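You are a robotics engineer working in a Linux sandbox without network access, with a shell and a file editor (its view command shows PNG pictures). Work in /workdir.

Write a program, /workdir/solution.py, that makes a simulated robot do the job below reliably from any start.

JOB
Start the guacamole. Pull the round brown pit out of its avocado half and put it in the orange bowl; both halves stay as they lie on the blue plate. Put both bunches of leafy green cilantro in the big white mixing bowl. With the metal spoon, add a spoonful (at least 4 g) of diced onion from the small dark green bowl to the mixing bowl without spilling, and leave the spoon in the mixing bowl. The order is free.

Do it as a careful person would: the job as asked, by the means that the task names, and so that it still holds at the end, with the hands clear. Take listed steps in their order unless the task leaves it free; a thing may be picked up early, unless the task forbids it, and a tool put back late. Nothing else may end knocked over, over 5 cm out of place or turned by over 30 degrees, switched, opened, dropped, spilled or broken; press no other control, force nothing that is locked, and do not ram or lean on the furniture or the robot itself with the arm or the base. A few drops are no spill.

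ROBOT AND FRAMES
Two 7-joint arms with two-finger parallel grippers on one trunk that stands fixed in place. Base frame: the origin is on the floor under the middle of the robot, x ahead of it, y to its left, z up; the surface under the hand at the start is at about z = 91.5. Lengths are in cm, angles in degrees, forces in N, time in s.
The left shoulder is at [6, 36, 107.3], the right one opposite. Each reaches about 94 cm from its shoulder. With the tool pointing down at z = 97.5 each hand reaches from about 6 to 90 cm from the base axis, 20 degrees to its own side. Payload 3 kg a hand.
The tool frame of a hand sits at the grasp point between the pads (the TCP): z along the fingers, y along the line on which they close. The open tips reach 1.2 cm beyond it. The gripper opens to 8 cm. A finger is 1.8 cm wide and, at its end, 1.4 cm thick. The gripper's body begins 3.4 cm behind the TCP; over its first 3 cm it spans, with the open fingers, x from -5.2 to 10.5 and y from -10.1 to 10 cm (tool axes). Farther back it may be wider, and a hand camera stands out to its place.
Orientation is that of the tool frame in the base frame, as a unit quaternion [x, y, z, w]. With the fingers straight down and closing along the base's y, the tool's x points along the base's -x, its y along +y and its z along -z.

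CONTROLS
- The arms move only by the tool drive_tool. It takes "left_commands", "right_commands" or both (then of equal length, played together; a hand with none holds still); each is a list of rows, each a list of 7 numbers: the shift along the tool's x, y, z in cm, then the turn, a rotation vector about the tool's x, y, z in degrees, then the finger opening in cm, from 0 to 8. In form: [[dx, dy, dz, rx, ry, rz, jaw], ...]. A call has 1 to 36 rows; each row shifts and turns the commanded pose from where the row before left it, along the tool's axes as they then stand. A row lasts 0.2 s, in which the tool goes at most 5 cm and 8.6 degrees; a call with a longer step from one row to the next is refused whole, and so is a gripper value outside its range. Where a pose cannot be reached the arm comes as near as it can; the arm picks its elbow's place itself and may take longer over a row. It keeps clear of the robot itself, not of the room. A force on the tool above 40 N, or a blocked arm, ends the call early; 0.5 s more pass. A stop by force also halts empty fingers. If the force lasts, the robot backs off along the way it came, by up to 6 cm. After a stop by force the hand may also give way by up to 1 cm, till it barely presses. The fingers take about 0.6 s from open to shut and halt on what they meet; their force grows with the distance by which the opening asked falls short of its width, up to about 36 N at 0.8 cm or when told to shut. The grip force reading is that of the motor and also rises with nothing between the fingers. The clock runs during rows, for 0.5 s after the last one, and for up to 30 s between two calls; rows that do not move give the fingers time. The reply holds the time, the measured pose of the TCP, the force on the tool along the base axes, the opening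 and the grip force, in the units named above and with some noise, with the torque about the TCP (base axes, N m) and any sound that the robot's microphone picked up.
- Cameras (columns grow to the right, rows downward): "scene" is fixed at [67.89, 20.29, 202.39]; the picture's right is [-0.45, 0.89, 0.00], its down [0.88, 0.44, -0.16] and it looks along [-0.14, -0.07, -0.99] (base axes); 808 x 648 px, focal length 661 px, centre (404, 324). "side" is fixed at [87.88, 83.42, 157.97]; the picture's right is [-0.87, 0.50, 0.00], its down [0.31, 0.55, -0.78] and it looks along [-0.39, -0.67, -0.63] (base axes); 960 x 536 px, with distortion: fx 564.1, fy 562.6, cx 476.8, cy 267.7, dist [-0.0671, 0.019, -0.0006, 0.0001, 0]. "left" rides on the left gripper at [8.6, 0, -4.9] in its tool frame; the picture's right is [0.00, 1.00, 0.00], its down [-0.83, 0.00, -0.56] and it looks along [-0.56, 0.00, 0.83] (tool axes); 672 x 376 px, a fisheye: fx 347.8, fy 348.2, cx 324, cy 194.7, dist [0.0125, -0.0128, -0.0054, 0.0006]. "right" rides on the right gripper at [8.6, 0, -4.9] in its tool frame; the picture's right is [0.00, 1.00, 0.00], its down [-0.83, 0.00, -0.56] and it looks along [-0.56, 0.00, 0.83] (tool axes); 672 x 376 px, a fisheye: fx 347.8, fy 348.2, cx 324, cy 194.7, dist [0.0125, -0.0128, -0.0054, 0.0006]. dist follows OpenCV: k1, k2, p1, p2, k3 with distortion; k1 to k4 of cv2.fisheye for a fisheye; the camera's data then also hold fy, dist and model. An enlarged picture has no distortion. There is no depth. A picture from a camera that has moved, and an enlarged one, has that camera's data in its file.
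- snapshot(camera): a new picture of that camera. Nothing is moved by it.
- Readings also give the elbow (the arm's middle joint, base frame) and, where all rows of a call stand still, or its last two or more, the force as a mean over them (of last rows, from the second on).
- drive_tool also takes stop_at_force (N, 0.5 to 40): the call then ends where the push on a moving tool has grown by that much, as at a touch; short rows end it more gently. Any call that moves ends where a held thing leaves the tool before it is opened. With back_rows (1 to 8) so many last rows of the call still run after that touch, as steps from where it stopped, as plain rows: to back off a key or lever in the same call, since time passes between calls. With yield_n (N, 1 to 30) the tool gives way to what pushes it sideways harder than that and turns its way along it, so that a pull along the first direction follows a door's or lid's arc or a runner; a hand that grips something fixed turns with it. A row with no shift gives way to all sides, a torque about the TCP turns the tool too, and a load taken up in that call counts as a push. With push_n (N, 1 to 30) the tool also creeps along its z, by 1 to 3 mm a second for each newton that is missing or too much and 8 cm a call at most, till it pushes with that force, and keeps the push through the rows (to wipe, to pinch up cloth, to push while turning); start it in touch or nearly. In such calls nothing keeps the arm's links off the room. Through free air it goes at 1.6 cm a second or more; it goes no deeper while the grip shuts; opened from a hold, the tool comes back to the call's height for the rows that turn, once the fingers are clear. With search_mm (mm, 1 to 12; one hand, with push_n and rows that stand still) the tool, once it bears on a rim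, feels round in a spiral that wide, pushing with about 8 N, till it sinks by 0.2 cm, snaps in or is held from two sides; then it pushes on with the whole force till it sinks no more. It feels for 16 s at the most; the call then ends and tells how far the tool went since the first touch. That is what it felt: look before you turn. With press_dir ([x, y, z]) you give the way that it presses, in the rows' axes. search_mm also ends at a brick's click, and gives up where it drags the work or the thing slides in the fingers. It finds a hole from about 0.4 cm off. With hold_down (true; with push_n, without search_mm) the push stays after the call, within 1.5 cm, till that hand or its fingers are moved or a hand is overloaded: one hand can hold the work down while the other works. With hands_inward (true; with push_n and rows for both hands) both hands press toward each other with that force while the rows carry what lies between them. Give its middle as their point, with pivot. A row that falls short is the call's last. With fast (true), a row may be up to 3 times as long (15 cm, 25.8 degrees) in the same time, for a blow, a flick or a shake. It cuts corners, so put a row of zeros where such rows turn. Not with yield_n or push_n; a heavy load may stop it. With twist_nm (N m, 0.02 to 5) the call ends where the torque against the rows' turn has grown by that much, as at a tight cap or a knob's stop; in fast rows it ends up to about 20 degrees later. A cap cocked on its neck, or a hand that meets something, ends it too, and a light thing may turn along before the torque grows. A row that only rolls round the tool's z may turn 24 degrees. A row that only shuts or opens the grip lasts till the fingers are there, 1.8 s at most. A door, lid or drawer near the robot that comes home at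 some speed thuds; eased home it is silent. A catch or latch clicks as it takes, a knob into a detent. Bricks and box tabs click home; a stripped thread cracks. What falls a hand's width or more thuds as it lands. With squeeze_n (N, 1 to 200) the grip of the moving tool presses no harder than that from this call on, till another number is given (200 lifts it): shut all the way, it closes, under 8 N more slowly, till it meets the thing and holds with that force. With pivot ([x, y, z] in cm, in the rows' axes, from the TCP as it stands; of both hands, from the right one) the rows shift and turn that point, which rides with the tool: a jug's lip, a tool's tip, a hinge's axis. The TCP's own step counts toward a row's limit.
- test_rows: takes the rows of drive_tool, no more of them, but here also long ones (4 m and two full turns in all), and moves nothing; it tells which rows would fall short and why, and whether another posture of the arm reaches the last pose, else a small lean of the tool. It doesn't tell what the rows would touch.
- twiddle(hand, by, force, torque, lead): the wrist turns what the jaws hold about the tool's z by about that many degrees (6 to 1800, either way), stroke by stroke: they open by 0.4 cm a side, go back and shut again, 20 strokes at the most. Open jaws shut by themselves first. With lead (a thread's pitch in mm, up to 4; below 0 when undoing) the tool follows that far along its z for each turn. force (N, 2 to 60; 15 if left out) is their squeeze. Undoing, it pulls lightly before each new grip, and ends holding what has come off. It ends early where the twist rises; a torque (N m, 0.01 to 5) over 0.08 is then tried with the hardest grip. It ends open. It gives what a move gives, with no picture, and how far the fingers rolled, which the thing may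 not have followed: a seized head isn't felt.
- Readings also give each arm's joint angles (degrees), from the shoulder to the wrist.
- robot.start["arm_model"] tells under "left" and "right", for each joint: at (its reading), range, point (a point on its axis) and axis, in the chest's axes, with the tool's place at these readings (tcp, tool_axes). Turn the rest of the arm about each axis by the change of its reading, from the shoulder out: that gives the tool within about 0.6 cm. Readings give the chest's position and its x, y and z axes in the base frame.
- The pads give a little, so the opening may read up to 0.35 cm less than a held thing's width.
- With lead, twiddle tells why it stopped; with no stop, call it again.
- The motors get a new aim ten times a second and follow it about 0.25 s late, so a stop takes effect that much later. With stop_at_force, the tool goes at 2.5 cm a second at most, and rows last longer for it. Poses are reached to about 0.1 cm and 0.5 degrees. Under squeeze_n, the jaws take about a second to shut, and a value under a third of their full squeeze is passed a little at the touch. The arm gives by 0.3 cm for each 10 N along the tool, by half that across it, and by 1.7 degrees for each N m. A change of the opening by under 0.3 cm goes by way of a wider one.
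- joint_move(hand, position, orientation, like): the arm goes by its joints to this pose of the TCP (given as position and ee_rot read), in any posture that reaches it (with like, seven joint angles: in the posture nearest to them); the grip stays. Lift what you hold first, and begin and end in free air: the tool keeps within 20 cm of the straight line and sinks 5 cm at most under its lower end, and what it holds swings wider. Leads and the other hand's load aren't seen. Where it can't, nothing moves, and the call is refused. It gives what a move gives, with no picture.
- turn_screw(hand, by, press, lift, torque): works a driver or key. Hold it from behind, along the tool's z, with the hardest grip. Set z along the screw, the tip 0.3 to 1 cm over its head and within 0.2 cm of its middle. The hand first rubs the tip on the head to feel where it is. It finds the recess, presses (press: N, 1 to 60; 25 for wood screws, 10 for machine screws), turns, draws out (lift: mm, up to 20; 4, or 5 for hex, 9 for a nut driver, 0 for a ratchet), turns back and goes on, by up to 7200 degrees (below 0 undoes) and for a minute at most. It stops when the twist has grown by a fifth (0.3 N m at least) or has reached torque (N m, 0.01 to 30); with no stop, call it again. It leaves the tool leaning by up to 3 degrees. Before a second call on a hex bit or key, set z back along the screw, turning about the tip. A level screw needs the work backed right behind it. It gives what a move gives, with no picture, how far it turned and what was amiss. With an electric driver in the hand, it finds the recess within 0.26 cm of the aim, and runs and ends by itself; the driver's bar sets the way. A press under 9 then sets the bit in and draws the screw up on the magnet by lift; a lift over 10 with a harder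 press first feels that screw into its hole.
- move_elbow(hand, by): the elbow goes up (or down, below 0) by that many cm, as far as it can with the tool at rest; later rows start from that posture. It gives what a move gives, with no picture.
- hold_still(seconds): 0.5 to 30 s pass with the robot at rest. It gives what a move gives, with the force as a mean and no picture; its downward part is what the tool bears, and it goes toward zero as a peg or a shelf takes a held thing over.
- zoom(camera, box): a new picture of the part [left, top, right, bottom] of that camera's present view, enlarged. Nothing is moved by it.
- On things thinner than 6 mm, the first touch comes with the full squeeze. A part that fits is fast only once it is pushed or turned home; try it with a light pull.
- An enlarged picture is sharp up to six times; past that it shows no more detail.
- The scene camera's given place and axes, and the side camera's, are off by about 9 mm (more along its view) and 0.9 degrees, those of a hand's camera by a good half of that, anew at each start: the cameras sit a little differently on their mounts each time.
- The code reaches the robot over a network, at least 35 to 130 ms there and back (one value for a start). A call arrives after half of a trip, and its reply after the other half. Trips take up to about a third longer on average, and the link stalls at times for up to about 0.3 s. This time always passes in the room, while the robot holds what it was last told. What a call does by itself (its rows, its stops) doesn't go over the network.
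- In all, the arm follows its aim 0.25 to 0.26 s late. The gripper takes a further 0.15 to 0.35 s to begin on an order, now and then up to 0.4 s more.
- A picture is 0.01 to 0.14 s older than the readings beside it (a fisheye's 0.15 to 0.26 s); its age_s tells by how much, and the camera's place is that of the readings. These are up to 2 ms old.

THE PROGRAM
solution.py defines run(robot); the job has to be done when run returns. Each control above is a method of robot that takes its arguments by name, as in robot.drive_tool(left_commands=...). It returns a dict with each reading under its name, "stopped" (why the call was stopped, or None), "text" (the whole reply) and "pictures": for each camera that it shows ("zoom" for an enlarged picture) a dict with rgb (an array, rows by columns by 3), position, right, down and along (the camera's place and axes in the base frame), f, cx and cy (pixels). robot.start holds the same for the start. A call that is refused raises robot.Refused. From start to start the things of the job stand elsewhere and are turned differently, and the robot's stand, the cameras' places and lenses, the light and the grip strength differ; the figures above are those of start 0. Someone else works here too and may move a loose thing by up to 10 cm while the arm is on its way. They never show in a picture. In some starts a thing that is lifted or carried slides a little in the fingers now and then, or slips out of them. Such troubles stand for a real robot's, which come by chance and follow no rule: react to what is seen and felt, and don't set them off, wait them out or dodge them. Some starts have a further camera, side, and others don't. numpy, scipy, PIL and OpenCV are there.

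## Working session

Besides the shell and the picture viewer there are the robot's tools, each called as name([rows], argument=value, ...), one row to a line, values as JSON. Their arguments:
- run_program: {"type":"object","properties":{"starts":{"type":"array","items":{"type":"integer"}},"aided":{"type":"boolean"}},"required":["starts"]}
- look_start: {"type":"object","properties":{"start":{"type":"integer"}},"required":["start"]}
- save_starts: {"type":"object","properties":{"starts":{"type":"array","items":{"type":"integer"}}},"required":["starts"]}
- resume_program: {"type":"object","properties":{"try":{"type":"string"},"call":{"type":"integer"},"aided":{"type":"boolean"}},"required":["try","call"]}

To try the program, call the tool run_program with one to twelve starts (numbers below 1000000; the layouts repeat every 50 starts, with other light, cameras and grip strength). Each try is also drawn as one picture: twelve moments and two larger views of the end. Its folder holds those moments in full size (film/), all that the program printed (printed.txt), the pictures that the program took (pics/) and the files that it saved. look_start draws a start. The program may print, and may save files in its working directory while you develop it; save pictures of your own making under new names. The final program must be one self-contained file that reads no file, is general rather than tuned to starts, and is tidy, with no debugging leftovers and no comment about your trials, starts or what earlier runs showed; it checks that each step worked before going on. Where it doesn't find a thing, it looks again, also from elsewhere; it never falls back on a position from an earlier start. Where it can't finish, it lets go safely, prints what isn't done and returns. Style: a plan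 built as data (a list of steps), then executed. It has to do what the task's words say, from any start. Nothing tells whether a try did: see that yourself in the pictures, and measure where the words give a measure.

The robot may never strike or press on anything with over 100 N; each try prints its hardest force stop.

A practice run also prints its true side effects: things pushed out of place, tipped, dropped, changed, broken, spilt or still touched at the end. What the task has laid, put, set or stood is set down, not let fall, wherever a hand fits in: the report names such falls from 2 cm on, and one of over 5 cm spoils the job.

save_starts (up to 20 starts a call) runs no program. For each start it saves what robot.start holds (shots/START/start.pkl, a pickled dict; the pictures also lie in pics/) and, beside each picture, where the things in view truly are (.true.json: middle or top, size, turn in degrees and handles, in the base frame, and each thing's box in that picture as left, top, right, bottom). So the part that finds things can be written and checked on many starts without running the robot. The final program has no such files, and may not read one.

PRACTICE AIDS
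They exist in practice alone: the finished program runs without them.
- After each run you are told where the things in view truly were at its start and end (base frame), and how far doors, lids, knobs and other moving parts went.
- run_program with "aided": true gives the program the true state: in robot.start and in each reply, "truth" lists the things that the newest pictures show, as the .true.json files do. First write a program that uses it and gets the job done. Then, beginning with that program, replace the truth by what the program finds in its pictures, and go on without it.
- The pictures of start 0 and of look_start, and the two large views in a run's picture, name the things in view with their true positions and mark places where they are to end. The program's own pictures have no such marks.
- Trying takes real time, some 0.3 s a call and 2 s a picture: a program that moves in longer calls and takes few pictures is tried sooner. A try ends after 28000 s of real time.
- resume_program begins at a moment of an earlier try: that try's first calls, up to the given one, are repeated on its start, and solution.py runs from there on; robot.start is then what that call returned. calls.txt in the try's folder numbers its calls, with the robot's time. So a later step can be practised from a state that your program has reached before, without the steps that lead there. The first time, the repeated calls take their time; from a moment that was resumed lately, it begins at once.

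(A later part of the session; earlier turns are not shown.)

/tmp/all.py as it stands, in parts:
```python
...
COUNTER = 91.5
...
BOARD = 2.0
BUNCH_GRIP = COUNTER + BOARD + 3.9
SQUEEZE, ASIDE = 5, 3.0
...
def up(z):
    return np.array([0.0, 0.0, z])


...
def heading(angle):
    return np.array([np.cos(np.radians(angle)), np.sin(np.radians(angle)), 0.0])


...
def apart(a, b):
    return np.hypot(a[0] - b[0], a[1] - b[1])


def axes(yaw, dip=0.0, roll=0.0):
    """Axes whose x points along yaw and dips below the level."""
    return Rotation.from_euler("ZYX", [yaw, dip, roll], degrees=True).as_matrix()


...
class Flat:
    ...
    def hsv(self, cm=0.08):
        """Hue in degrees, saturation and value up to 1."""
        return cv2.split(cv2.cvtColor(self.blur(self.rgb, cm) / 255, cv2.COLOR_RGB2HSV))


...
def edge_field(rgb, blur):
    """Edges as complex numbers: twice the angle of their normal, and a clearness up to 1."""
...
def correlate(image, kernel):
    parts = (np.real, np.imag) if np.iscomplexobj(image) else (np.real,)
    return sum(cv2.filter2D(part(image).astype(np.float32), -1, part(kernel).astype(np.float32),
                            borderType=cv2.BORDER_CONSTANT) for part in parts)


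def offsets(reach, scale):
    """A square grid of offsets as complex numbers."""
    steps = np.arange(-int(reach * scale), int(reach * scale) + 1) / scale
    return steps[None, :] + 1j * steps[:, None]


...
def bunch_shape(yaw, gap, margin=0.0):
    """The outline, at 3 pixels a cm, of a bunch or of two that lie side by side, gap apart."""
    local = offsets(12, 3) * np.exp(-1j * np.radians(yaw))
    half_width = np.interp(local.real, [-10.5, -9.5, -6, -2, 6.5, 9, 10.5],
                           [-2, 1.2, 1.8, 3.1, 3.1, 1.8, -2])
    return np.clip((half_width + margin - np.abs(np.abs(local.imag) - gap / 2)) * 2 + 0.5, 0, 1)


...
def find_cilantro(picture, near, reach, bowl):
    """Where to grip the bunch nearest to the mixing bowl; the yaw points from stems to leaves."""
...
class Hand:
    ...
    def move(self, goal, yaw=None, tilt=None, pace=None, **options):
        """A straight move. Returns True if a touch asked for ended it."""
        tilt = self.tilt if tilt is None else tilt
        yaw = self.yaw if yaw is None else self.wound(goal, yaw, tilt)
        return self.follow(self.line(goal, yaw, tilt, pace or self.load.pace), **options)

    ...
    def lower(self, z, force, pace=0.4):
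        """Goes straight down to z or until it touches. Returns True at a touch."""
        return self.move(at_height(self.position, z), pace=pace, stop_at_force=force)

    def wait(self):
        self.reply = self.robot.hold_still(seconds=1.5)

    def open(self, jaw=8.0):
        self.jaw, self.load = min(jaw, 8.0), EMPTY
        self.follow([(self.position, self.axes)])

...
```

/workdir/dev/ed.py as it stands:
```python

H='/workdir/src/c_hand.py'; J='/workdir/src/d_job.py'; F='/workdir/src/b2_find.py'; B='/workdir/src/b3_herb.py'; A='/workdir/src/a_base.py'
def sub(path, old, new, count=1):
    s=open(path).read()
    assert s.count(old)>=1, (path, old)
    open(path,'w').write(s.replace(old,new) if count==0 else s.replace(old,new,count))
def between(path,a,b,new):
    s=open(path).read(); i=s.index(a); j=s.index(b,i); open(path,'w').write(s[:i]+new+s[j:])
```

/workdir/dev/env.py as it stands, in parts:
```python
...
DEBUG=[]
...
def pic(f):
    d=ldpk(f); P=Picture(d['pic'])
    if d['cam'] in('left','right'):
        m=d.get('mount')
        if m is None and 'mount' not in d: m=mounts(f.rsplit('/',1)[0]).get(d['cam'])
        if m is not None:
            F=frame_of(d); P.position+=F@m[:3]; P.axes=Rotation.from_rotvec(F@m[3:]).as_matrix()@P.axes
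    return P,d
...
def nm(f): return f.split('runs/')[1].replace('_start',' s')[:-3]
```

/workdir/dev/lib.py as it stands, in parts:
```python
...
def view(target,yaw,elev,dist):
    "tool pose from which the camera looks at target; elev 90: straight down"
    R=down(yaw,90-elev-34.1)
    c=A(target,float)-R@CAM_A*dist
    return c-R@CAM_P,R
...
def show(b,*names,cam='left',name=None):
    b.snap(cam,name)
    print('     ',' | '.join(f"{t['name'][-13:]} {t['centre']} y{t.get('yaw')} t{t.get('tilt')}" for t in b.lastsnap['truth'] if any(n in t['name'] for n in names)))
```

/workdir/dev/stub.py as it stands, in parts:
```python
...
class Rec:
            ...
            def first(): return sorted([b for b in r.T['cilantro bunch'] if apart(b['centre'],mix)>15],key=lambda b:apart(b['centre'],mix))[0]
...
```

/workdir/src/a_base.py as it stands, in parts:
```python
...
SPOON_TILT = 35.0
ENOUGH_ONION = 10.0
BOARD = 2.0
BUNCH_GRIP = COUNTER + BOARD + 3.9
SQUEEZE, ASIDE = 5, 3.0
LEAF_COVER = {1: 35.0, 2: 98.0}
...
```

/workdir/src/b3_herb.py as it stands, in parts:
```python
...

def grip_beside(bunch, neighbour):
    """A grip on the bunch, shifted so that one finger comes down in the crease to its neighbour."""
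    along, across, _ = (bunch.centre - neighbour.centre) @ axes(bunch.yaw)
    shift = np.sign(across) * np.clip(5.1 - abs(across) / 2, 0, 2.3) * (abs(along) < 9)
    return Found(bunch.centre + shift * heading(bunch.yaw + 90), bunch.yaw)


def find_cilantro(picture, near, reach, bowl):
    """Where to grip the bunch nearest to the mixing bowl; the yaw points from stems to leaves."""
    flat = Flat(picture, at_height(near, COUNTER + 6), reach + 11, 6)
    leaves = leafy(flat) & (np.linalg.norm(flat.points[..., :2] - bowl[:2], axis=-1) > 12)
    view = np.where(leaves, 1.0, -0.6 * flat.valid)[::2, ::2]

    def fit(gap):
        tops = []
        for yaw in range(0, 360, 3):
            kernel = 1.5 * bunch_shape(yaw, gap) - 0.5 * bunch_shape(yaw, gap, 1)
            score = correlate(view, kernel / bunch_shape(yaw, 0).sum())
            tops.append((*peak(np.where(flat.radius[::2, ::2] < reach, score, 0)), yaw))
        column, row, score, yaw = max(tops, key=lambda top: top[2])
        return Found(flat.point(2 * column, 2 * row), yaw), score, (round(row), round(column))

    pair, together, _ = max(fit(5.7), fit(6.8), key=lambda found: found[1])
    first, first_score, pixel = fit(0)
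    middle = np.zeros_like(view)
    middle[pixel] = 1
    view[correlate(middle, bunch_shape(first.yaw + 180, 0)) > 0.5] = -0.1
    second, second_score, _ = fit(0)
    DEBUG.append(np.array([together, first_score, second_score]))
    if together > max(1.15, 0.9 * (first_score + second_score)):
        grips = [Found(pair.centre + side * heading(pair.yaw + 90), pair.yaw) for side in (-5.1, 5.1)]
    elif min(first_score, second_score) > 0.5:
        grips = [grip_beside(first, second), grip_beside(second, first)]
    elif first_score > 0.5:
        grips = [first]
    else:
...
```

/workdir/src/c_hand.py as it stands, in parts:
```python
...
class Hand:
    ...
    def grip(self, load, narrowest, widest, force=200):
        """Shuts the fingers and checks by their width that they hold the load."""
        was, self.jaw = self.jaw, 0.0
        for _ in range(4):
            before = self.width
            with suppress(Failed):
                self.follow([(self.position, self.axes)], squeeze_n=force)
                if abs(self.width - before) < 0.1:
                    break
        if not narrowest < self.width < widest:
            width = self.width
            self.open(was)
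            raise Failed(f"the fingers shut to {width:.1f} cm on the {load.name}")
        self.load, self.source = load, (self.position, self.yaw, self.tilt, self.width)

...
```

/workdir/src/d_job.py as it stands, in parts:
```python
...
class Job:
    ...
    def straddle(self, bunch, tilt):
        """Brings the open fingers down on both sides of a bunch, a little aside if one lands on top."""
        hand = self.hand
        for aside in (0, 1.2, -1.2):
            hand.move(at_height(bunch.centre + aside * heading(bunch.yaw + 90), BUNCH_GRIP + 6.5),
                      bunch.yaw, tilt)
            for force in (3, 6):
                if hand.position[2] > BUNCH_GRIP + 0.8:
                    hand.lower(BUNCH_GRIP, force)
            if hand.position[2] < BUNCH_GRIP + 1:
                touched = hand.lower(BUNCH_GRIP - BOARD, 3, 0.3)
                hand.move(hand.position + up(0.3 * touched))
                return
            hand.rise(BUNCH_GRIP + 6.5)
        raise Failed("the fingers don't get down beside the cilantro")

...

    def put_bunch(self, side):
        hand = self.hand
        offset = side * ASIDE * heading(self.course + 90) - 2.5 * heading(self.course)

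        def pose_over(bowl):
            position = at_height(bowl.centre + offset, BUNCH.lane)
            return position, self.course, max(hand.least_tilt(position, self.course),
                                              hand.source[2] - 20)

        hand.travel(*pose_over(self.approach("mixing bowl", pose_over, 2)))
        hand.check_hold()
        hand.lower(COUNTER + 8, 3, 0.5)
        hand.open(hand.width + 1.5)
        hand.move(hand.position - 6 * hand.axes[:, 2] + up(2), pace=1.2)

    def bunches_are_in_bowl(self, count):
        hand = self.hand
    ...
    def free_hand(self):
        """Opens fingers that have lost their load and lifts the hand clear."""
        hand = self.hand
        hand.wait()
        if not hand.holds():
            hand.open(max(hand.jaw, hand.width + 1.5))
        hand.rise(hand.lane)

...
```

View /tmp/m.png

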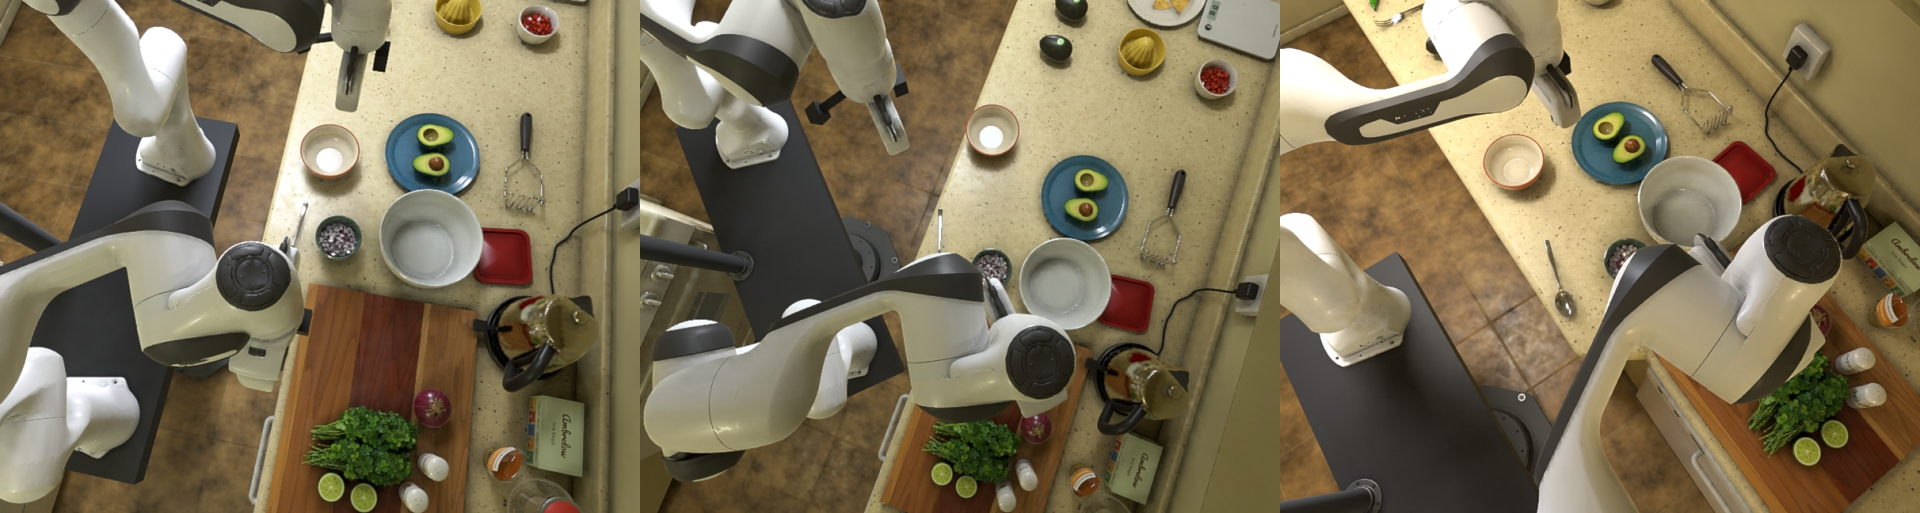

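```bash
cd /workdir && python3 - <<'E'
exec(open('dev/ed.py').read())
sub(B,'''def grip_beside''','''def stem_streaks(yaw, gap):
    """The edges that the stems of such bunches show."""
    local = offsets(12, 3) * np.exp(-1j * np.radians(yaw))
    stems = (np.abs(local.real + 8) < 2) & (np.abs(np.abs(local.imag) - gap / 2) < 1.8)
    return -np.exp(2j * np.radians(yaw)) * stems


def grip_beside''')
sub(B,'''[::2, ::2]

    def fit(gap):''','''[::2, ::2]
    hue, saturation, _ = flat.hsv(0.15)
    green = (hue > 50) & (hue < 150) & (saturation > 0.4) & flat.valid
    streaks = ndimage.uniform_filter(edge_field(flat.rgb, 0.8) * green, 2)[::2, ::2]

    def fit(gap):''')
sub(B,'''            kernel = 1.5 * bunch_shape(yaw, gap) - 0.5 * bunch_shape(yaw, gap, 1)
            score = correlate(view, kernel / bunch_shape(yaw, 0).sum())
''','''            outline = 1.5 * bunch_shape(yaw, gap) - 0.5 * bunch_shape(yaw, gap, 1)
            score = correlate(view, outline) + 4 * correlate(streaks, stem_streaks(yaw, gap))
            score /= bunch_shape(yaw, 0).sum()
''')
sub(B,'''    view[correlate(middle, bunch_shape(first.yaw + 180, 0)) > 0.5] = -0.1
''','''    taken = correlate(middle, bunch_shape(first.yaw + 180, 0)) > 0.5
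    view[taken], streaks[taken] = -0.1, 0
''')
sub(J,'''                touched = hand.lower(BUNCH_GRIP - BOARD, 3, 0.3)
                hand.move(hand.position + up(0.3 * touched))
                return''','''                with suppress(Failed):
                    if hand.lower(BUNCH_GRIP - BOARD, 3, 0.3):
                        hand.move(hand.position + up(0.3))
                return''')
sub(J,'''        hand.lower(COUNTER + 8, 3, 0.5)
''','''        hand.lower(COUNTER + 8, 3, 0.5)
        for _ in range(2):
            if hand.position[2] > COUNTER + 11.7:
                self.ease_stems_off_rim()
''')
sub(J,'''    def put_bunch''','''    def ease_stems_off_rim(self):
        hand = self.hand
        hand.move(hand.position + up(0.4))
        hand.move(hand.position + 1.2 * heading(self.course), pace=0.3, stop_at_force=3)
        hand.lower(COUNTER + 8, 3, 0.4)

    def put_bunch''')
sub(J,'''        hand.wait()
''','''        self.known -= {"pit", "spoon", "cilantro"}
        hand.wait()
''')
sub(A,'SQUEEZE, ASIDE = 5, 3.0','SQUEEZE, ASIDE = 9, 3.0')
sub(A,'ENOUGH_ONION = 10.0','ENOUGH_ONION = 11.0')
E
cat > /tmp/fs.py <<'E'
exec(open('/workdir/dev/env.py').read())
fs=[f for f in sorted(glob.glob('/workdir/runs/031_start1[17]/v*_take_bunch*.pk'))+sorted(glob.glob('/workdir/runs/024_start1[269]/v*_take_bunch*.pk'))+sorted(glob.glob('/workdir/runs/023_start*/v*_take_bunch*.pk')) if 'use' not in f]
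last=None
for f in fs:
    P,d=pic(f); s=int(f.split('start')[1].split('/')[0])
    if d['cam']=='scene' : continue
    p=np.array(d['read']['right_position'])
    if p[2]<108 or (last is not None and apart(p,last)<0.4): continue
    last=p; t=time.time(); r=find_cilantro(P,p,13,p+([8,40,0] if s!=13 else [30,25,0])); 
    T=[np.array(t['centre'][:2]) for t in d['T'].get('cilantro bunch',[])]
    print(nm(f)[:13],r and (r.centre[:2],r.yaw),DEBUG[-1],[ (r.centre[:2]-c)@axes(r.yaw)[:2,:2] for c in T if apart(c,r.centre)<4])
print(time.time()-t)
E
python3 /tmp/fs.py
```

```text
031 s11/v06_t (array([ 69.  , -29.42]), 6) [1.81 0.95 0.95] []
031 s11/v07_t (array([ 68.76, -29.34]), 6) [1.74 0.9  0.92] []
031 s11/v10_t (array([ 69.13, -28.26]), 3) [1.72 0.95 0.93] []
031 s11/v13_t (array([ 69.93, -27.92]), 6) [1.54 0.92 0.88] []
031 s17/v06_t (array([ 68.87, -19.78]), 6) [1.84 0.94 0.95] []
031 s17/v07_t (array([ 69.  , -19.26]), 3) [1.77 0.92 0.93] []
031 s17/v10_t (array([ 69.21, -18.63]), 3) [1.76 0.95 0.89] []
031 s17/v11_t (array([ 69.13, -18.53]), 3) [1.76 0.93 0.9 ] []
031 s17/v14_t (array([ 69.75, -18.1 ]), 3) [1.7  0.96 0.94] []
024 s12/v30_t (array([ 68.96, -29.28]), 6) [1.77 0.92 0.92] []
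024 s12/v35_t (array([ 68.69, -37.16]), 3) [0.64 0.96 0.  ] []
024 s16/v32_t (array([ 63.98, -24.57]), 6) [1.78 0.92 0.94] []
024 s16/v37_t (array([ 63.56, -24.07]), 15) [1.75 0.98 0.96] []
024 s16/v40_t (array([ 63.47, -24.18]), 15) [1.68 0.96 0.92] []
024 s19/v27_t (array([ 68.65, -19.53]), 6) [1.77 0.93 0.91] []
024 s19/v32_t (array([ 69.07, -27.43]), 6) [0.69 0.98 0.04] []
024 s19/v37_t (array([72.15, -8.75]), 15) [0.61 0.95 0.04] []
023 s1/v27_ta (array([ 63.98, -24.56]), 6) [1.78 0.92 0.94] [array([-0.61,  2.02])]
023 s1/v36_ta (array([ 63.97, -32.66]), 3) [0.66 0.95 0.  ] [array([-0.25, -0.35])]
023 s13/v29_t (array([ 27.77, -62.68]), 321) [1.67 0.86 0.86] [array([-0.69,  1.92])]
023 s13/v30_t (array([ 28.12, -62.54]), 318) [1.66 0.87 0.85] [array([-0.62,  2.21])]
023 s13/v36_t (array([ 22.48, -68.37]), 318) [0.53 0.91 0.  ] [array([ 0.09, -0.28])]
023 s13/v41_t (array([ 21.84, -68.97]), 315) [0.53 0.9  0.  ] [array([ 0.08, -0.16])]
023 s4/v27_ta (array([ 68.94, -29.26]), 6) [1.66 0.88 0.89] [array([-0.62,  2.32])]
023 s4/v36_ta (array([ 69.05, -37.13]), 3) [0.6  0.94 0.04] [array([-0.05, -0.03])]
023 s4/v37_ta (array([ 69.1 , -37.16]), 3) [0.62 0.94 0.04] [array([-0.  , -0.06])]
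023 s6/v28_ta (array([ 63.75, -24.43]), 6) [1.81 0.95 0.96] [array([-0.83,  2.17])]
023 s6/v29_ta (array([ 63.97, -24.46]), 6) [1.73 0.91 0.91] [array([-0.62,  2.11])]
023 s6/v34_ta (array([ 64.11, -32.3 ]), 6) [0.73 0.98 0.  ] [array([-0.01, -0.2 ])]
023 s6/v35_ta (array([ 64.  , -32.35]), 3) [0.65 0.93 0.  ] [array([-0.11, -0.24])]
2.109348773956299
```

```bash
cd /workdir; ls; ls src dev; wc -l src/*; cat build.sh
```

```text
build.sh
dev
pics
runs
shots
solution.py
src
start0
dev:
__pycache__
ed.py
env.py
exp.sh
lib.py
m1.png
m2.png
mont.py
ortho.py
pk.py
scoop1.py
sp.py
stub.py
sum.py
tail.py
truth.py

src:
a_base.py
b0_util.py
b1_calib.py
b2_find.py
b3_herb.py
c_hand.py
d_job.py
  142 src/a_base.py
   54 src/b0_util.py
   56 src/b1_calib.py
  206 src/b2_find.py
   96 src/b3_herb.py
  241 src/c_hand.py
  511 src/d_job.py
 1306 total
#!/bin/bash
cd /workdir
cat src/a_base.py src/b0_util.py src/b1_calib.py src/b2_find.py src/b3_herb.py src/c_hand.py src/d_job.py > /tmp/all.py
if [ "$1" = final ]; then grep -v DEBUG /tmp/all.py | sed 's/column, row, v in/column, row, _ in/' > solution.py; else cat /tmp/all.py dev/tail.py > solution.py; fi
python3 -c "import ast;ast.parse(open('solution.py').read())" && wc -l solution.py
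```

```bash
cd /workdir; cat src/a_base.py src/b0_util.py src/b1_calib.py
```

```text
from collections import namedtuple
from contextlib import suppress
from functools import partial
from itertools import product

import cv2
import numpy as np
from scipy import ndimage, optimize
from scipy.interpolate import PchipInterpolator
from scipy.spatial.transform import Rotation

# Lengths are in cm, angles in degrees, forces in N.
COUNTER = 91.5
AHEAD = np.array([60.0, 0.0, COUNTER])
CAMERA_AT = np.array([8.6, 0.0, -4.9])
CAMERA_TILT = 34.0
WRIST = 20.7
ARM_REACH = 70.3

PIT_SEATED = COUNTER + 3.8
PIT_LOOSE = COUNTER + 2.0
SPOON_GRIP = np.array([-3.0, 0.0, 1.6])
HANDLE_SEAT = np.array([0.0, 0.0, 0.65])
HANDLE_SLOPE = 9.0
SPOON_TIP = np.array([9.4, 0.0, 1.3])
SPOON_TILT = 35.0
ENOUGH_ONION = 11.0
BOARD = 2.0
BUNCH_GRIP = COUNTER + BOARD + 3.9
SQUEEZE, ASIDE = 9, 3.0
LEAF_COVER = {1: 35.0, 2: 98.0}


class Failed(Exception):
    """A step did not work; the text says what was seen or felt."""


# ---------------------------------------------------------------- geometry

def up(z):
    return np.array([0.0, 0.0, z])


def at_height(point, z):
    return np.array([point[0], point[1], z])


def heading(angle):
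    return np.array([np.cos(np.radians(angle)), np.sin(np.radians(angle)), 0.0])


def bearing(vector):
    return np.degrees(np.arctan2(vector[1], vector[0]))


def wrap(angle):
    return (angle + 180) % 360 - 180


def apart(a, b):
    return np.hypot(a[0] - b[0], a[1] - b[1])


def axes(yaw, dip=0.0, roll=0.0):
    """Axes whose x points along yaw and dips below the level."""
    return Rotation.from_euler("ZYX", [yaw, dip, roll], degrees=True).as_matrix()


def tool_axes(yaw, tilt):
    """Fingers down, the camera's side toward yaw, the tips leaning that way by tilt."""
    return axes(yaw, -tilt, 180)


def ramp(rows):
    """Fractions of a move of so many full rows, with a soft start and end."""
    rows = max(1, int(np.ceil(rows)))
    speed = np.convolve(np.ones(rows), np.ones(min(rows, 4)))
    return np.cumsum(speed) / speed.sum()


def smooth_path(points, rows):
    """Rows along a curve through points given as (ahead, height, dip)."""
    points = np.array(points, float)
    lengths = np.linalg.norm(np.diff(points, axis=0) * [1, 1, 0.1], axis=1)
    knots = np.r_[0, np.cumsum(lengths)]
    return PchipInterpolator(knots, points)(ramp(rows) * knots[-1])


# ---------------------------------------------------------------- pictures

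class Picture:
    """A picture with its camera's lens and place."""

    def __init__(self, data):
        self.rgb = data["rgb"]
        self.position = np.array(data["position"], float)
        self.axes = np.array([data["right"], data["down"], data["along"]], float).T
        self.focal = np.array([data["f"], data.get("fy", data["f"])])
        self.centre = np.array([data["cx"], data["cy"]])
        self.fisheye = np.array(data["dist"], float) if data.get("model") == "fisheye" else None

    def project(self, points):
        x, y, z = np.moveaxis((np.asarray(points) - self.position) @ self.axes, -1, 0)
        if self.fisheye is None:
            scale = 1 / np.maximum(z, 1e-3)
        else:
            radius = np.hypot(x, y) + 1e-9
            angle = np.minimum(np.arctan2(radius, z), 1.3)
            scale = angle * np.polyval([*self.fisheye[::-1], 1], angle ** 2) / radius
        return np.stack([x * scale, y * scale], -1) * self.focal + self.centre

    def sees(self, points):
        pixels = self.project(points)
        return np.all((pixels > 1) & (pixels < np.array(self.rgb.shape[1::-1]) - 2), axis=-1)


class Flat:
    """A picture redrawn to scale on a square of a plane; columns run along the plane's x."""

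    def __init__(self, picture, centre, reach, scale, plane=np.eye(3)):
        self.centre, self.scale, self.plane = np.array(centre, float), scale, plane
        self.half = int(reach * scale)
        rows, columns = np.indices((2 * self.half + 1,) * 2)
        self.points = self.point(columns, rows)
        self.radius = np.hypot(rows - self.half, columns - self.half) / scale
        pixels = picture.project(self.points).astype(np.float32)
        self.valid = picture.sees(self.points)
        self.rgb = cv2.remap(picture.rgb, pixels, None, cv2.INTER_CUBIC,
                             borderMode=cv2.BORDER_REPLICATE)

    def point(self, column, row):
        offset = (np.stack([column, row], -1) - self.half) / self.scale
        return self.centre + offset @ self.plane[:, :2].T

    def blur(self, image, cm):
        return cv2.GaussianBlur(image.astype(np.float32), (0, 0), cm * self.scale)

    def hsv(self, cm=0.08):
        """Hue in degrees, saturation and value up to 1."""
        return cv2.split(cv2.cvtColor(self.blur(self.rgb, cm) / 255, cv2.COLOR_RGB2HSV))


def peak(image):
    """Column, row and value of the highest point, between pixels."""
    row, column = np.unravel_index(np.argmax(image), image.shape)

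    def between(line, at):
        if not 0 < at < len(line) - 1:
            return at
        before, top, after = line[at - 1:at + 2]
        return at + 0.5 * (before - after) / min(before - 2 * top + after, -1e-9)

    return between(image[row], column), between(image[:, column], row), image[row, column]


def peaks(image, least, spacing):
    """The peaks over least, highest first."""
    image = image.astype(np.float32)
    while image.max() > least:
        column, row, value = peak(image)
        yield column, row, value
        cv2.circle(image, (round(column), round(row)), int(spacing), float(least), -1)


def edge_field(rgb, blur):
    """Edges as complex numbers: twice the angle of their normal, and a clearness up to 1."""
    image = cv2.GaussianBlur(np.log(rgb.astype(np.float32) + 30), (0, 0), blur)
    down, right = np.gradient(image * blur, axis=(0, 1))
    field = np.sum((right + 1j * down) ** 2, axis=2)
    size = np.sqrt(np.abs(field))
    return field / (size * (size + 0.03) + 1e-12)


def correlate(image, kernel):
    parts = (np.real, np.imag) if np.iscomplexobj(image) else (np.real,)
    return sum(cv2.filter2D(part(image).astype(np.float32), -1, part(kernel).astype(np.float32),
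                            borderType=cv2.BORDER_CONSTANT) for part in parts)


def offsets(reach, scale):
    """A square grid of offsets as complex numbers."""
    steps = np.arange(-int(reach * scale), int(reach * scale) + 1) / scale
    return steps[None, :] + 1j * steps[:, None]


def best_fit(score, guesses, steps):
    """The highest score that is reached uphill from the best few guesses, and where."""
    def climb(start):
        corners = start + np.r_[np.zeros((1, len(steps))), np.diag(steps)]
        return optimize.minimize(lambda x: -score(x), start, method="Nelder-Mead",
                                 options={"initial_simplex": corners, "xatol": 0.01, "fatol": 0.001})

    top = min(map(climb, sorted(np.array(list(guesses)), key=score)[-8:]), key=lambda top: top.fun)
    return top.x, -top.fun


# ---------------------------------------------------------------- camera mounts

def shared_specks(first, second):
    """Pairs of points at which two flat views show the same speck."""
    def fine(flat):
        grey = np.log(flat.rgb.mean(axis=2) + 10)
        return flat.blur(grey, 0.06) - flat.blur(grey, 0.4)

    a, b = fine(first), fine(second)
    patch, search = int(1.2 * first.scale), int(3.6 * first.scale)
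    both = ndimage.minimum_filter(first.valid & second.valid, 2 * patch, mode="constant")
    both = np.pad(both[search:-search, search:-search], search)
    specks = cv2.goodFeaturesToTrack(a, 500, 0.001, patch, mask=both.astype(np.uint8))
    pairs = []
    for x, y in [] if specks is None else specks[:, 0].astype(int):
        match = cv2.matchTemplate(b[y - search:y + search + 1, x - search:x + search + 1],
                                  a[y - patch:y + patch + 1, x - patch:x + patch + 1],
                                  cv2.TM_CCOEFF_NORMED)
        column, row, likeness = peak(match)
        cv2.circle(match, (round(column), round(row)), patch // 3, 0, -1)
        if likeness > max(0.65, match.max() + 0.2):
            pairs.append((first.point(x, y), second.point(x + column + patch - search,
                                                          y + row + patch - search)))
    return np.reshape(pairs, (-1, 2, 3))


def camera_mount(views, spot):
    """The shift and turn of a hand's camera, in tool axes, that make its views agree.

    Each view is a picture of the counter round the spot and the tool's axes at that moment.
    Returns None if the views have too little in common.
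    """
    flats = [Flat(picture, at_height(spot, COUNTER), 24, 12) for picture, _ in views]
    links = [(views[a], views[b], shared_specks(flats[a], flats[b]))
             for a in range(len(views)) for b in range(a)]

    def on_counter(view, points, mount):
        picture, frame = view
        origin = picture.position + frame @ mount[:3]
        rays = (points - picture.position) @ Rotation.from_rotvec(frame @ mount[3:]).as_matrix().T
        return (origin + rays * (COUNTER - origin[2]) / rays[:, 2:])[:, :2]

    def gaps(mount):
        return np.concatenate([on_counter(a, pairs[:, 0], mount) - on_counter(b, pairs[:, 1], mount)
                               for a, b, pairs in links])

    mount, likely = np.zeros(6), np.repeat([0.3, 0.006], 3)
    for slack in np.geomspace(1, 0.06, 12):
        weight = 1 / (1 + np.sum(gaps(mount) ** 2, axis=1, keepdims=True) / slack ** 2)
        mount = optimize.least_squares(
            lambda m: np.r_[np.ravel(gaps(m) * weight), slack * m / likely], mount, x_scale=likely).x
    agreeing = np.sum(np.linalg.norm(gaps(mount), axis=1) < 0.2)
    DEBUG.append(([len(l[2]) for l in links], int(agreeing), round(float(np.median(np.linalg.norm(gaps(mount), axis=1))),3)))
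    return mount if agreeing >= 30 and np.all(np.abs(mount) < 10 * likely) else None
```

```bash
cd /workdir; cat src/b2_find.py src/b3_herb.py
```

```text
# ---------------------------------------------------------------- finding things
# Each finder takes a picture, a point to search round and a reach, and gives a Found or None.

Found = namedtuple("Found", "centre yaw", defaults=[0.0])
Colours = namedtuple("Colours", "hue saturation value redness")


def ring_colours(picture, centre, inner, outer):
    """The colours between two radii round a centre."""
    points = centre + np.array([radius * heading(angle) for angle in range(0, 360, 5)
                                for radius in np.linspace(inner, outer, 5)])
    x, y = np.round(picture.project(points[picture.sees(points)])).astype(int).T
    rgb = np.float32(picture.rgb[y, x] if len(x) else [[0, 0, 0]]) + 1
    return Colours(*cv2.cvtColor(rgb[None] / 256, cv2.COLOR_RGB2HSV)[0].T,
                   np.log(rgb[:, 0] / rgb[:, 1]))


def usual(colours):
    return Colours(*np.median(colours, axis=1))


def blue(hue, saturation, value, *_):
    return (hue > 150) & (hue < 235) & (saturation > 0.22) & (value > 0.1)


def find_rim(picture, near, reach, radius, z, fits, behind_leaves=False):
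    """The clearest round rim of that radius and height whose colours fit."""
    far = reach > 30
    flat = Flat(picture, at_height(near, z), reach + radius + 1, 6 if far else 10)
    grid = offsets(radius + 1, flat.scale)
    ring = np.exp(-((np.abs(grid) - radius) * flat.scale / 1.3) ** 2)
    ring /= ring.sum()
    hidden = ndimage.binary_closing(leafy(flat), iterations=5) & behind_leaves
    seen = ndimage.binary_erosion(flat.valid & ~hidden, iterations=3)
    score = correlate(edge_field(flat.rgb, 1.2) * seen, ring * np.exp(2j * np.angle(grid)))
    score *= (flat.radius < reach) / np.maximum(correlate(seen, ring), 0.6)
    for column, row, v in peaks(score, 0.55 if far else 0.38, 1.5 * flat.scale):
        centre = flat.point(column, row)
        if fits(partial(ring_colours, picture, centre)):
            DEBUG.append(v)
            return Found(at_height(centre, COUNTER))
    return None


def find_mixing_bowl(picture, near, reach):
    def fits(colours):
        wall = colours(9.3, 10.4)
        return np.mean((wall.saturation < 0.42) & (wall.value > 0.3) & (wall.redness > -0.15)) > 0.3

    return find_rim(picture, near, reach, 10.8, COUNTER + 9.1, fits, behind_leaves=True)


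def find_onion_bowl(picture, near, reach):
    def fits(colours):
        wall, onion = usual(colours(4.3, 4.8)), usual(colours(1.5, 3.2))
        return (wall.value < 0.5 and wall.redness < 0.15 and onion.saturation < 0.45
                and onion.redness > wall.redness + 0.06)

    return find_rim(picture, near, reach, 5.05, COUNTER + 4.8, fits)


def find_orange_bowl(picture, near, reach):
    def fits(colours):
        lip = max(usual(colours(r, r + 0.15)).redness for r in np.arange(6.3, 7.2, 0.15))
        inside = usual(colours(3, 5.5))
        return inside.value > 0.35 and inside.saturation < 0.6 and -0.05 < inside.redness < lip - 0.1

    return find_rim(picture, near, reach, 6.75, COUNTER + 5.3, fits)


def find_plate(picture, near, reach):
    flat = Flat(picture, at_height(near, COUNTER + 1), reach + 11, 3)
    disc = np.abs(offsets(11, flat.scale)) < 11
    share = correlate(blue(*flat.hsv(0.3)) & flat.valid, disc / disc.sum())
    column, row, score = peak(share * (flat.radius < reach))
    return Found(flat.point(column, row)) if score > 0.3 else None


def brown_disc(flat, reach):
    """The place most like the pit, and how like it is."""
    hue, saturation, value = flat.hsv()
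    brown = (np.abs(wrap(hue - 15)) < 20) & (saturation > 0.45) & (value > 0.1) & flat.valid
    size = np.abs(offsets(2.8, flat.scale))
    inside, around = [
        correlate(brown, zone) / np.maximum(correlate(flat.valid, zone), 0.7 * zone.sum())
        for zone in (size < 1.75, (size > 1.75) & (size < 2.6))]
    column, row, score = peak((inside - around) * (flat.radius < reach))
    return flat.point(column, row), score


def pit_in_line(picture, point):
    """A point on the line of sight to the pit, if the pit shows about at that point."""
    sight = point - picture.position
    facing = axes(bearing(sight), np.degrees(np.arctan2(-sight[2], np.hypot(*sight[:2]))) - 90)
    centre, score = brown_disc(Flat(picture, point, 4.5, 20, facing), 1.3)
    DEBUG.append(score)
    return centre if score > 0.55 else None


def find_pit(picture, near, reach):
    """The pit in its avocado half, or lying loose."""
    flat = Flat(picture, at_height(near, PIT_SEATED), reach + 3, 10)
    centre = pit_in_line(picture, brown_disc(flat, reach)[0])
    if centre is None:
        return None
    close, wide = [np.mean(blue(*ring_colours(picture, centre, *radii)))
                   for radii in ((2.1, 2.6), (4, 6))]
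    z = PIT_SEATED if wide > 0.2 and close < 0.3 else PIT_LOOSE
    sight = centre - picture.position
    return Found(centre + sight * (z - centre[2]) / sight[2])


def flesh_round(picture, pit):
    """Where avocado flesh shows round the pit."""
    flat = Flat(picture, pit, 5, 10)
    hue, saturation, value = flat.hsv()
    return (hue > 42) & (hue < 110) & (saturation > 0.45) & (value > 0.25) & flat.valid


def spoon_outline():
    """Points round the spoon as it lies: along it from its middle, across it, over the counter."""
    along, across, height = np.array([
        (-9.4, 0.0, 0.2), (-9.2, 0.4, 0.2), (-8.6, 0.58, 0.2), (-5.5, 0.57, 0.5), (-2.5, 0.45, 1.0),
        (1.5, 0.3, 1.6), (2.7, 0.27, 1.7), (3.3, 0.45, 1.5), (4.0, 1.3, 1.4), (5.0, 1.8, 1.3),
        (6.1, 1.93, 1.2), (7.0, 1.8, 1.2), (8.0, 1.4, 1.2), (8.8, 0.85, 1.2), (9.25, 0.4, 1.2),
        (9.35, 0.0, 1.2)]).T
    knots = np.r_[0, np.cumsum(np.hypot(np.diff(along), np.diff(across)))]
    side = PchipInterpolator(knots, np.c_[along, across, height])(np.arange(0.1, knots[-1], 0.2))
    return np.r_[side, side[::-1] * [1, -1, 1]]


SPOON = spoon_outline()
SPOON_PARTS = SPOON[:, 0] > 3.3, SPOON[:, 0] <= 3.3


def spoon_match(picture, field, origin, frame):
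    """How well the edges of a picture follow both the spoon's head and its handle in that pose."""
    points = origin + SPOON @ frame.T
    pixels = picture.project(points)
    way = (np.roll(pixels, 1, axis=0) - np.roll(pixels, -1, axis=0)) @ [1, 1j]
    edges = ndimage.map_coordinates(field, pixels.T[::-1], order=1)
    match, seen = -np.real(edges * np.exp(-2j * np.angle(way))), picture.sees(points)
    head, handle = [match[part & seen].sum() / max(np.sum(part & seen), 0.45 * part.sum())
                    for part in SPOON_PARTS]
    return (head + handle + 2 * min(head, handle)) / 4


def find_spoon(picture, near, reach):
    """The spoon lying on the counter; its yaw points to its head."""
    flat = Flat(picture, at_height(near, COUNTER + 1.2), reach + 10, 7)
    field = edge_field(flat.rgb, 1.0) * ndimage.binary_erosion(flat.valid, iterations=3)
    guesses, half = [], 10 * flat.scale
    for yaw in range(0, 360, 4):
        outline = SPOON[:, :2] @ [1, 1j] * np.exp(1j * np.radians(yaw)) * flat.scale
        normals = -np.exp(2j * np.angle(np.roll(outline, 1) - np.roll(outline, -1)))
        score = flat.radius < reach
        for part in SPOON_PARTS:
            kernel, at = np.zeros((2 * half + 1,) * 2, complex), np.round(outline[part])
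            np.add.at(kernel, (half + at.imag.astype(int), half + at.real.astype(int)), normals[part])
            score = score * np.maximum(correlate(field, kernel), 0)
        column, row, top = peak(score)
        guesses.append((top, (*flat.point(column, row)[:2], yaw)))
    field = edge_field(picture.rgb, 1.0)
    pose, score = best_fit(
        lambda pose: spoon_match(picture, field, at_height(pose, COUNTER), axes(pose[2])),
        [pose for _, pose in sorted(guesses)[-8:]], [0.3, 0.3, 2])
    DEBUG.append(score)
    head = usual(ring_colours(picture, at_height(pose, COUNTER + 1) + 6.3 * heading(pose[2]), 0.2, 1.4))
    clear = score > 0.5 and abs(head.redness - 0.1) < 0.2 if reach > 30 else score > 0.33
    return Found(at_height(pose, COUNTER), pose[2]) if clear else None


Seat = namedtuple("Seat", "slide sag across roll", defaults=[0.0] * 4)


def spoon_seat(picture, position, frame):
    """How the spoon sits in the shut fingers; None if it isn't there."""
    field = edge_field(picture.rgb, 1.3)

    def match(seat):
        slide, sag, across, roll = seat
        level = frame @ tool_axes(0, SPOON_TILT).T @ axes(0, sag)
        rolled = level @ axes(0, -HANDLE_SLOPE, roll) @ axes(0, HANDLE_SLOPE)
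        handle = position + level @ ([slide, across, 0] - HANDLE_SEAT)
        origin = handle - rolled @ (SPOON_GRIP - HANDLE_SEAT)
        doubt = 0.002 * abs(sag) + 0.001 * abs(roll) + max(abs(across) - 0.15, 0)
        return spoon_match(picture, field, origin, rolled) - doubt

    seats = product(np.arange(-2.5, 3.1, 0.25), range(-15, 31, 3), (-0.1, 0, 0.1), range(-15, 16, 5))
    seat, score = best_fit(match, seats, [0.1, 1, 0.05, 3])
    DEBUG.append((seat, score))
    return Seat(*seat) if score > 0.4 else None


def spoon_leans_in(picture, bowl, yaw):
    """Whether the spoon leans in the mixing bowl, about along yaw."""
    field = edge_field(picture.rgb, 1.3)

    def match(pose):
        ahead, across, turn, dip = pose
        frame = axes(yaw + turn, dip)
        tip = bowl + axes(yaw) @ [ahead, across, 1.5]
        return spoon_match(picture, field, tip - frame @ SPOON_TIP, frame)

    poses = product(np.arange(1, 7.5, 0.5), np.arange(-2.5, 2.6, 0.3), range(-15, 16, 3), (27, 34))
    return best_fit(match, poses, [0.2, 0.2, 1, 2])[1] > 0.38


def onion_area(picture, bowl):
    """How many square cm of the mixing bowl's floor are covered by diced onion."""
    flat = Flat(picture, at_height(bowl, COUNTER + 1.3), 7, 25)
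    red, green, blue_part = np.log(flat.blur(flat.rgb, 0.06) + 10).transpose(2, 0, 1)
    pink = (2 * red + blue_part) / 3 - green
    floor = flat.valid & (flat.radius < 6)
    dice = floor & (pink > np.median(pink[flat.radius < 6]) + 0.02)
    return ndimage.binary_opening(dice, iterations=4).sum() / flat.scale ** 2


def leafy(flat):
    """Where the view shows dark green leaves; cut limes are brighter and smooth."""
    hue, saturation, value = flat.hsv(0.1)
    green = (hue > 58) & (hue < 150) & (saturation > 0.42) & (value > 0.07) & flat.valid
    bright = value > 1.4 * min(np.median(np.r_[value[green], 0.25]), 0.3)
    smooth = ndimage.binary_opening(bright, np.abs(offsets(1.5, flat.scale)) < 1.5)
    return green & ~ndimage.binary_dilation(smooth, iterations=int(0.4 * flat.scale))


def leaf_area(picture, bowl):
    """How many square cm within the mixing bowl's rim are covered by leaves."""
    flat = Flat(picture, at_height(bowl, COUNTER + 8.5), 12, 8)
    return np.sum(leafy(flat) & (flat.radius < 11)) / flat.scale ** 2


def bunch_shape(yaw, gap, margin=0.0):
    """The outline, at 3 pixels a cm, of a bunch or of two that lie side by side, gap apart."""
    local = offsets(12, 3) * np.exp(-1j * np.radians(yaw))
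    half_width = np.interp(local.real, [-10.5, -9.5, -6, -2, 6.5, 9, 10.5],
                           [-2, 1.2, 1.8, 3.1, 3.1, 1.8, -2])
    return np.clip((half_width + margin - np.abs(np.abs(local.imag) - gap / 2)) * 2 + 0.5, 0, 1)


def stem_streaks(yaw, gap):
    """The edges that the stems of such bunches show."""
    local = offsets(12, 3) * np.exp(-1j * np.radians(yaw))
    stems = (np.abs(local.real + 8) < 2) & (np.abs(np.abs(local.imag) - gap / 2) < 1.8)
    return -np.exp(2j * np.radians(yaw)) * stems


def grip_beside(bunch, neighbour):
    """A grip on the bunch, shifted so that one finger comes down in the crease to its neighbour."""
    along, across, _ = (bunch.centre - neighbour.centre) @ axes(bunch.yaw)
    shift = np.sign(across) * np.clip(5.1 - abs(across) / 2, 0, 2.3) * (abs(along) < 9)
    return Found(bunch.centre + shift * heading(bunch.yaw + 90), bunch.yaw)


def find_cilantro(picture, near, reach, bowl):
    """Where to grip the bunch nearest to the mixing bowl; the yaw points from stems to leaves."""
    flat = Flat(picture, at_height(near, COUNTER + 6), reach + 11, 6)
    leaves = leafy(flat) & (np.linalg.norm(flat.points[..., :2] - bowl[:2], axis=-1) > 12)
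    view = np.where(leaves, 1.0, -0.6 * flat.valid)[::2, ::2]
    hue, saturation, _ = flat.hsv(0.15)
    green = (hue > 50) & (hue < 150) & (saturation > 0.4) & flat.valid
    streaks = ndimage.uniform_filter(edge_field(flat.rgb, 0.8) * green, 2)[::2, ::2]

    def fit(gap):
        tops = []
        for yaw in range(0, 360, 3):
            outline = 1.5 * bunch_shape(yaw, gap) - 0.5 * bunch_shape(yaw, gap, 1)
            score = correlate(view, outline) + 4 * correlate(streaks, stem_streaks(yaw, gap))
            score /= bunch_shape(yaw, 0).sum()
            tops.append((*peak(np.where(flat.radius[::2, ::2] < reach, score, 0)), yaw))
        column, row, score, yaw = max(tops, key=lambda top: top[2])
        return Found(flat.point(2 * column, 2 * row), yaw), score, (round(row), round(column))

    pair, together, _ = max(fit(5.7), fit(6.8), key=lambda found: found[1])
    first, first_score, pixel = fit(0)
    middle = np.zeros_like(view)
    middle[pixel] = 1
    taken = correlate(middle, bunch_shape(first.yaw + 180, 0)) > 0.5
    view[taken], streaks[taken] = -0.1, 0
    second, second_score, _ = fit(0)
    DEBUG.append(np.array([together, first_score, second_score]))
    if together > max(1.15, 0.9 * (first_score + second_score)):
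        grips = [Found(pair.centre + side * heading(pair.yaw + 90), pair.yaw) for side in (-5.1, 5.1)]
    elif min(first_score, second_score) > 0.5:
        grips = [grip_beside(first, second), grip_beside(second, first)]
    elif first_score > 0.5:
        grips = [first]
    else:
        return None
    centre, yaw = min(grips, key=lambda grip: apart(grip.centre, bowl))
    return Found(centre - 1.8 * heading(yaw), yaw)


def still_there(before, after, point):
    """Whether two pictures show the same leaves at the point."""
    old, new = [flat.blur(flat.rgb[..., 1], 0.15) - flat.blur(flat.rgb[..., 1], 1.0)
                for flat in (Flat(before, point, 3, 8), Flat(after, point, 3.9, 8))]
    DEBUG.append(peak(cv2.matchTemplate(new, old, cv2.TM_CCOEFF_NORMED)))
    return cv2.matchTemplate(new, old, cv2.TM_CCOEFF_NORMED).max() > 0.4
```

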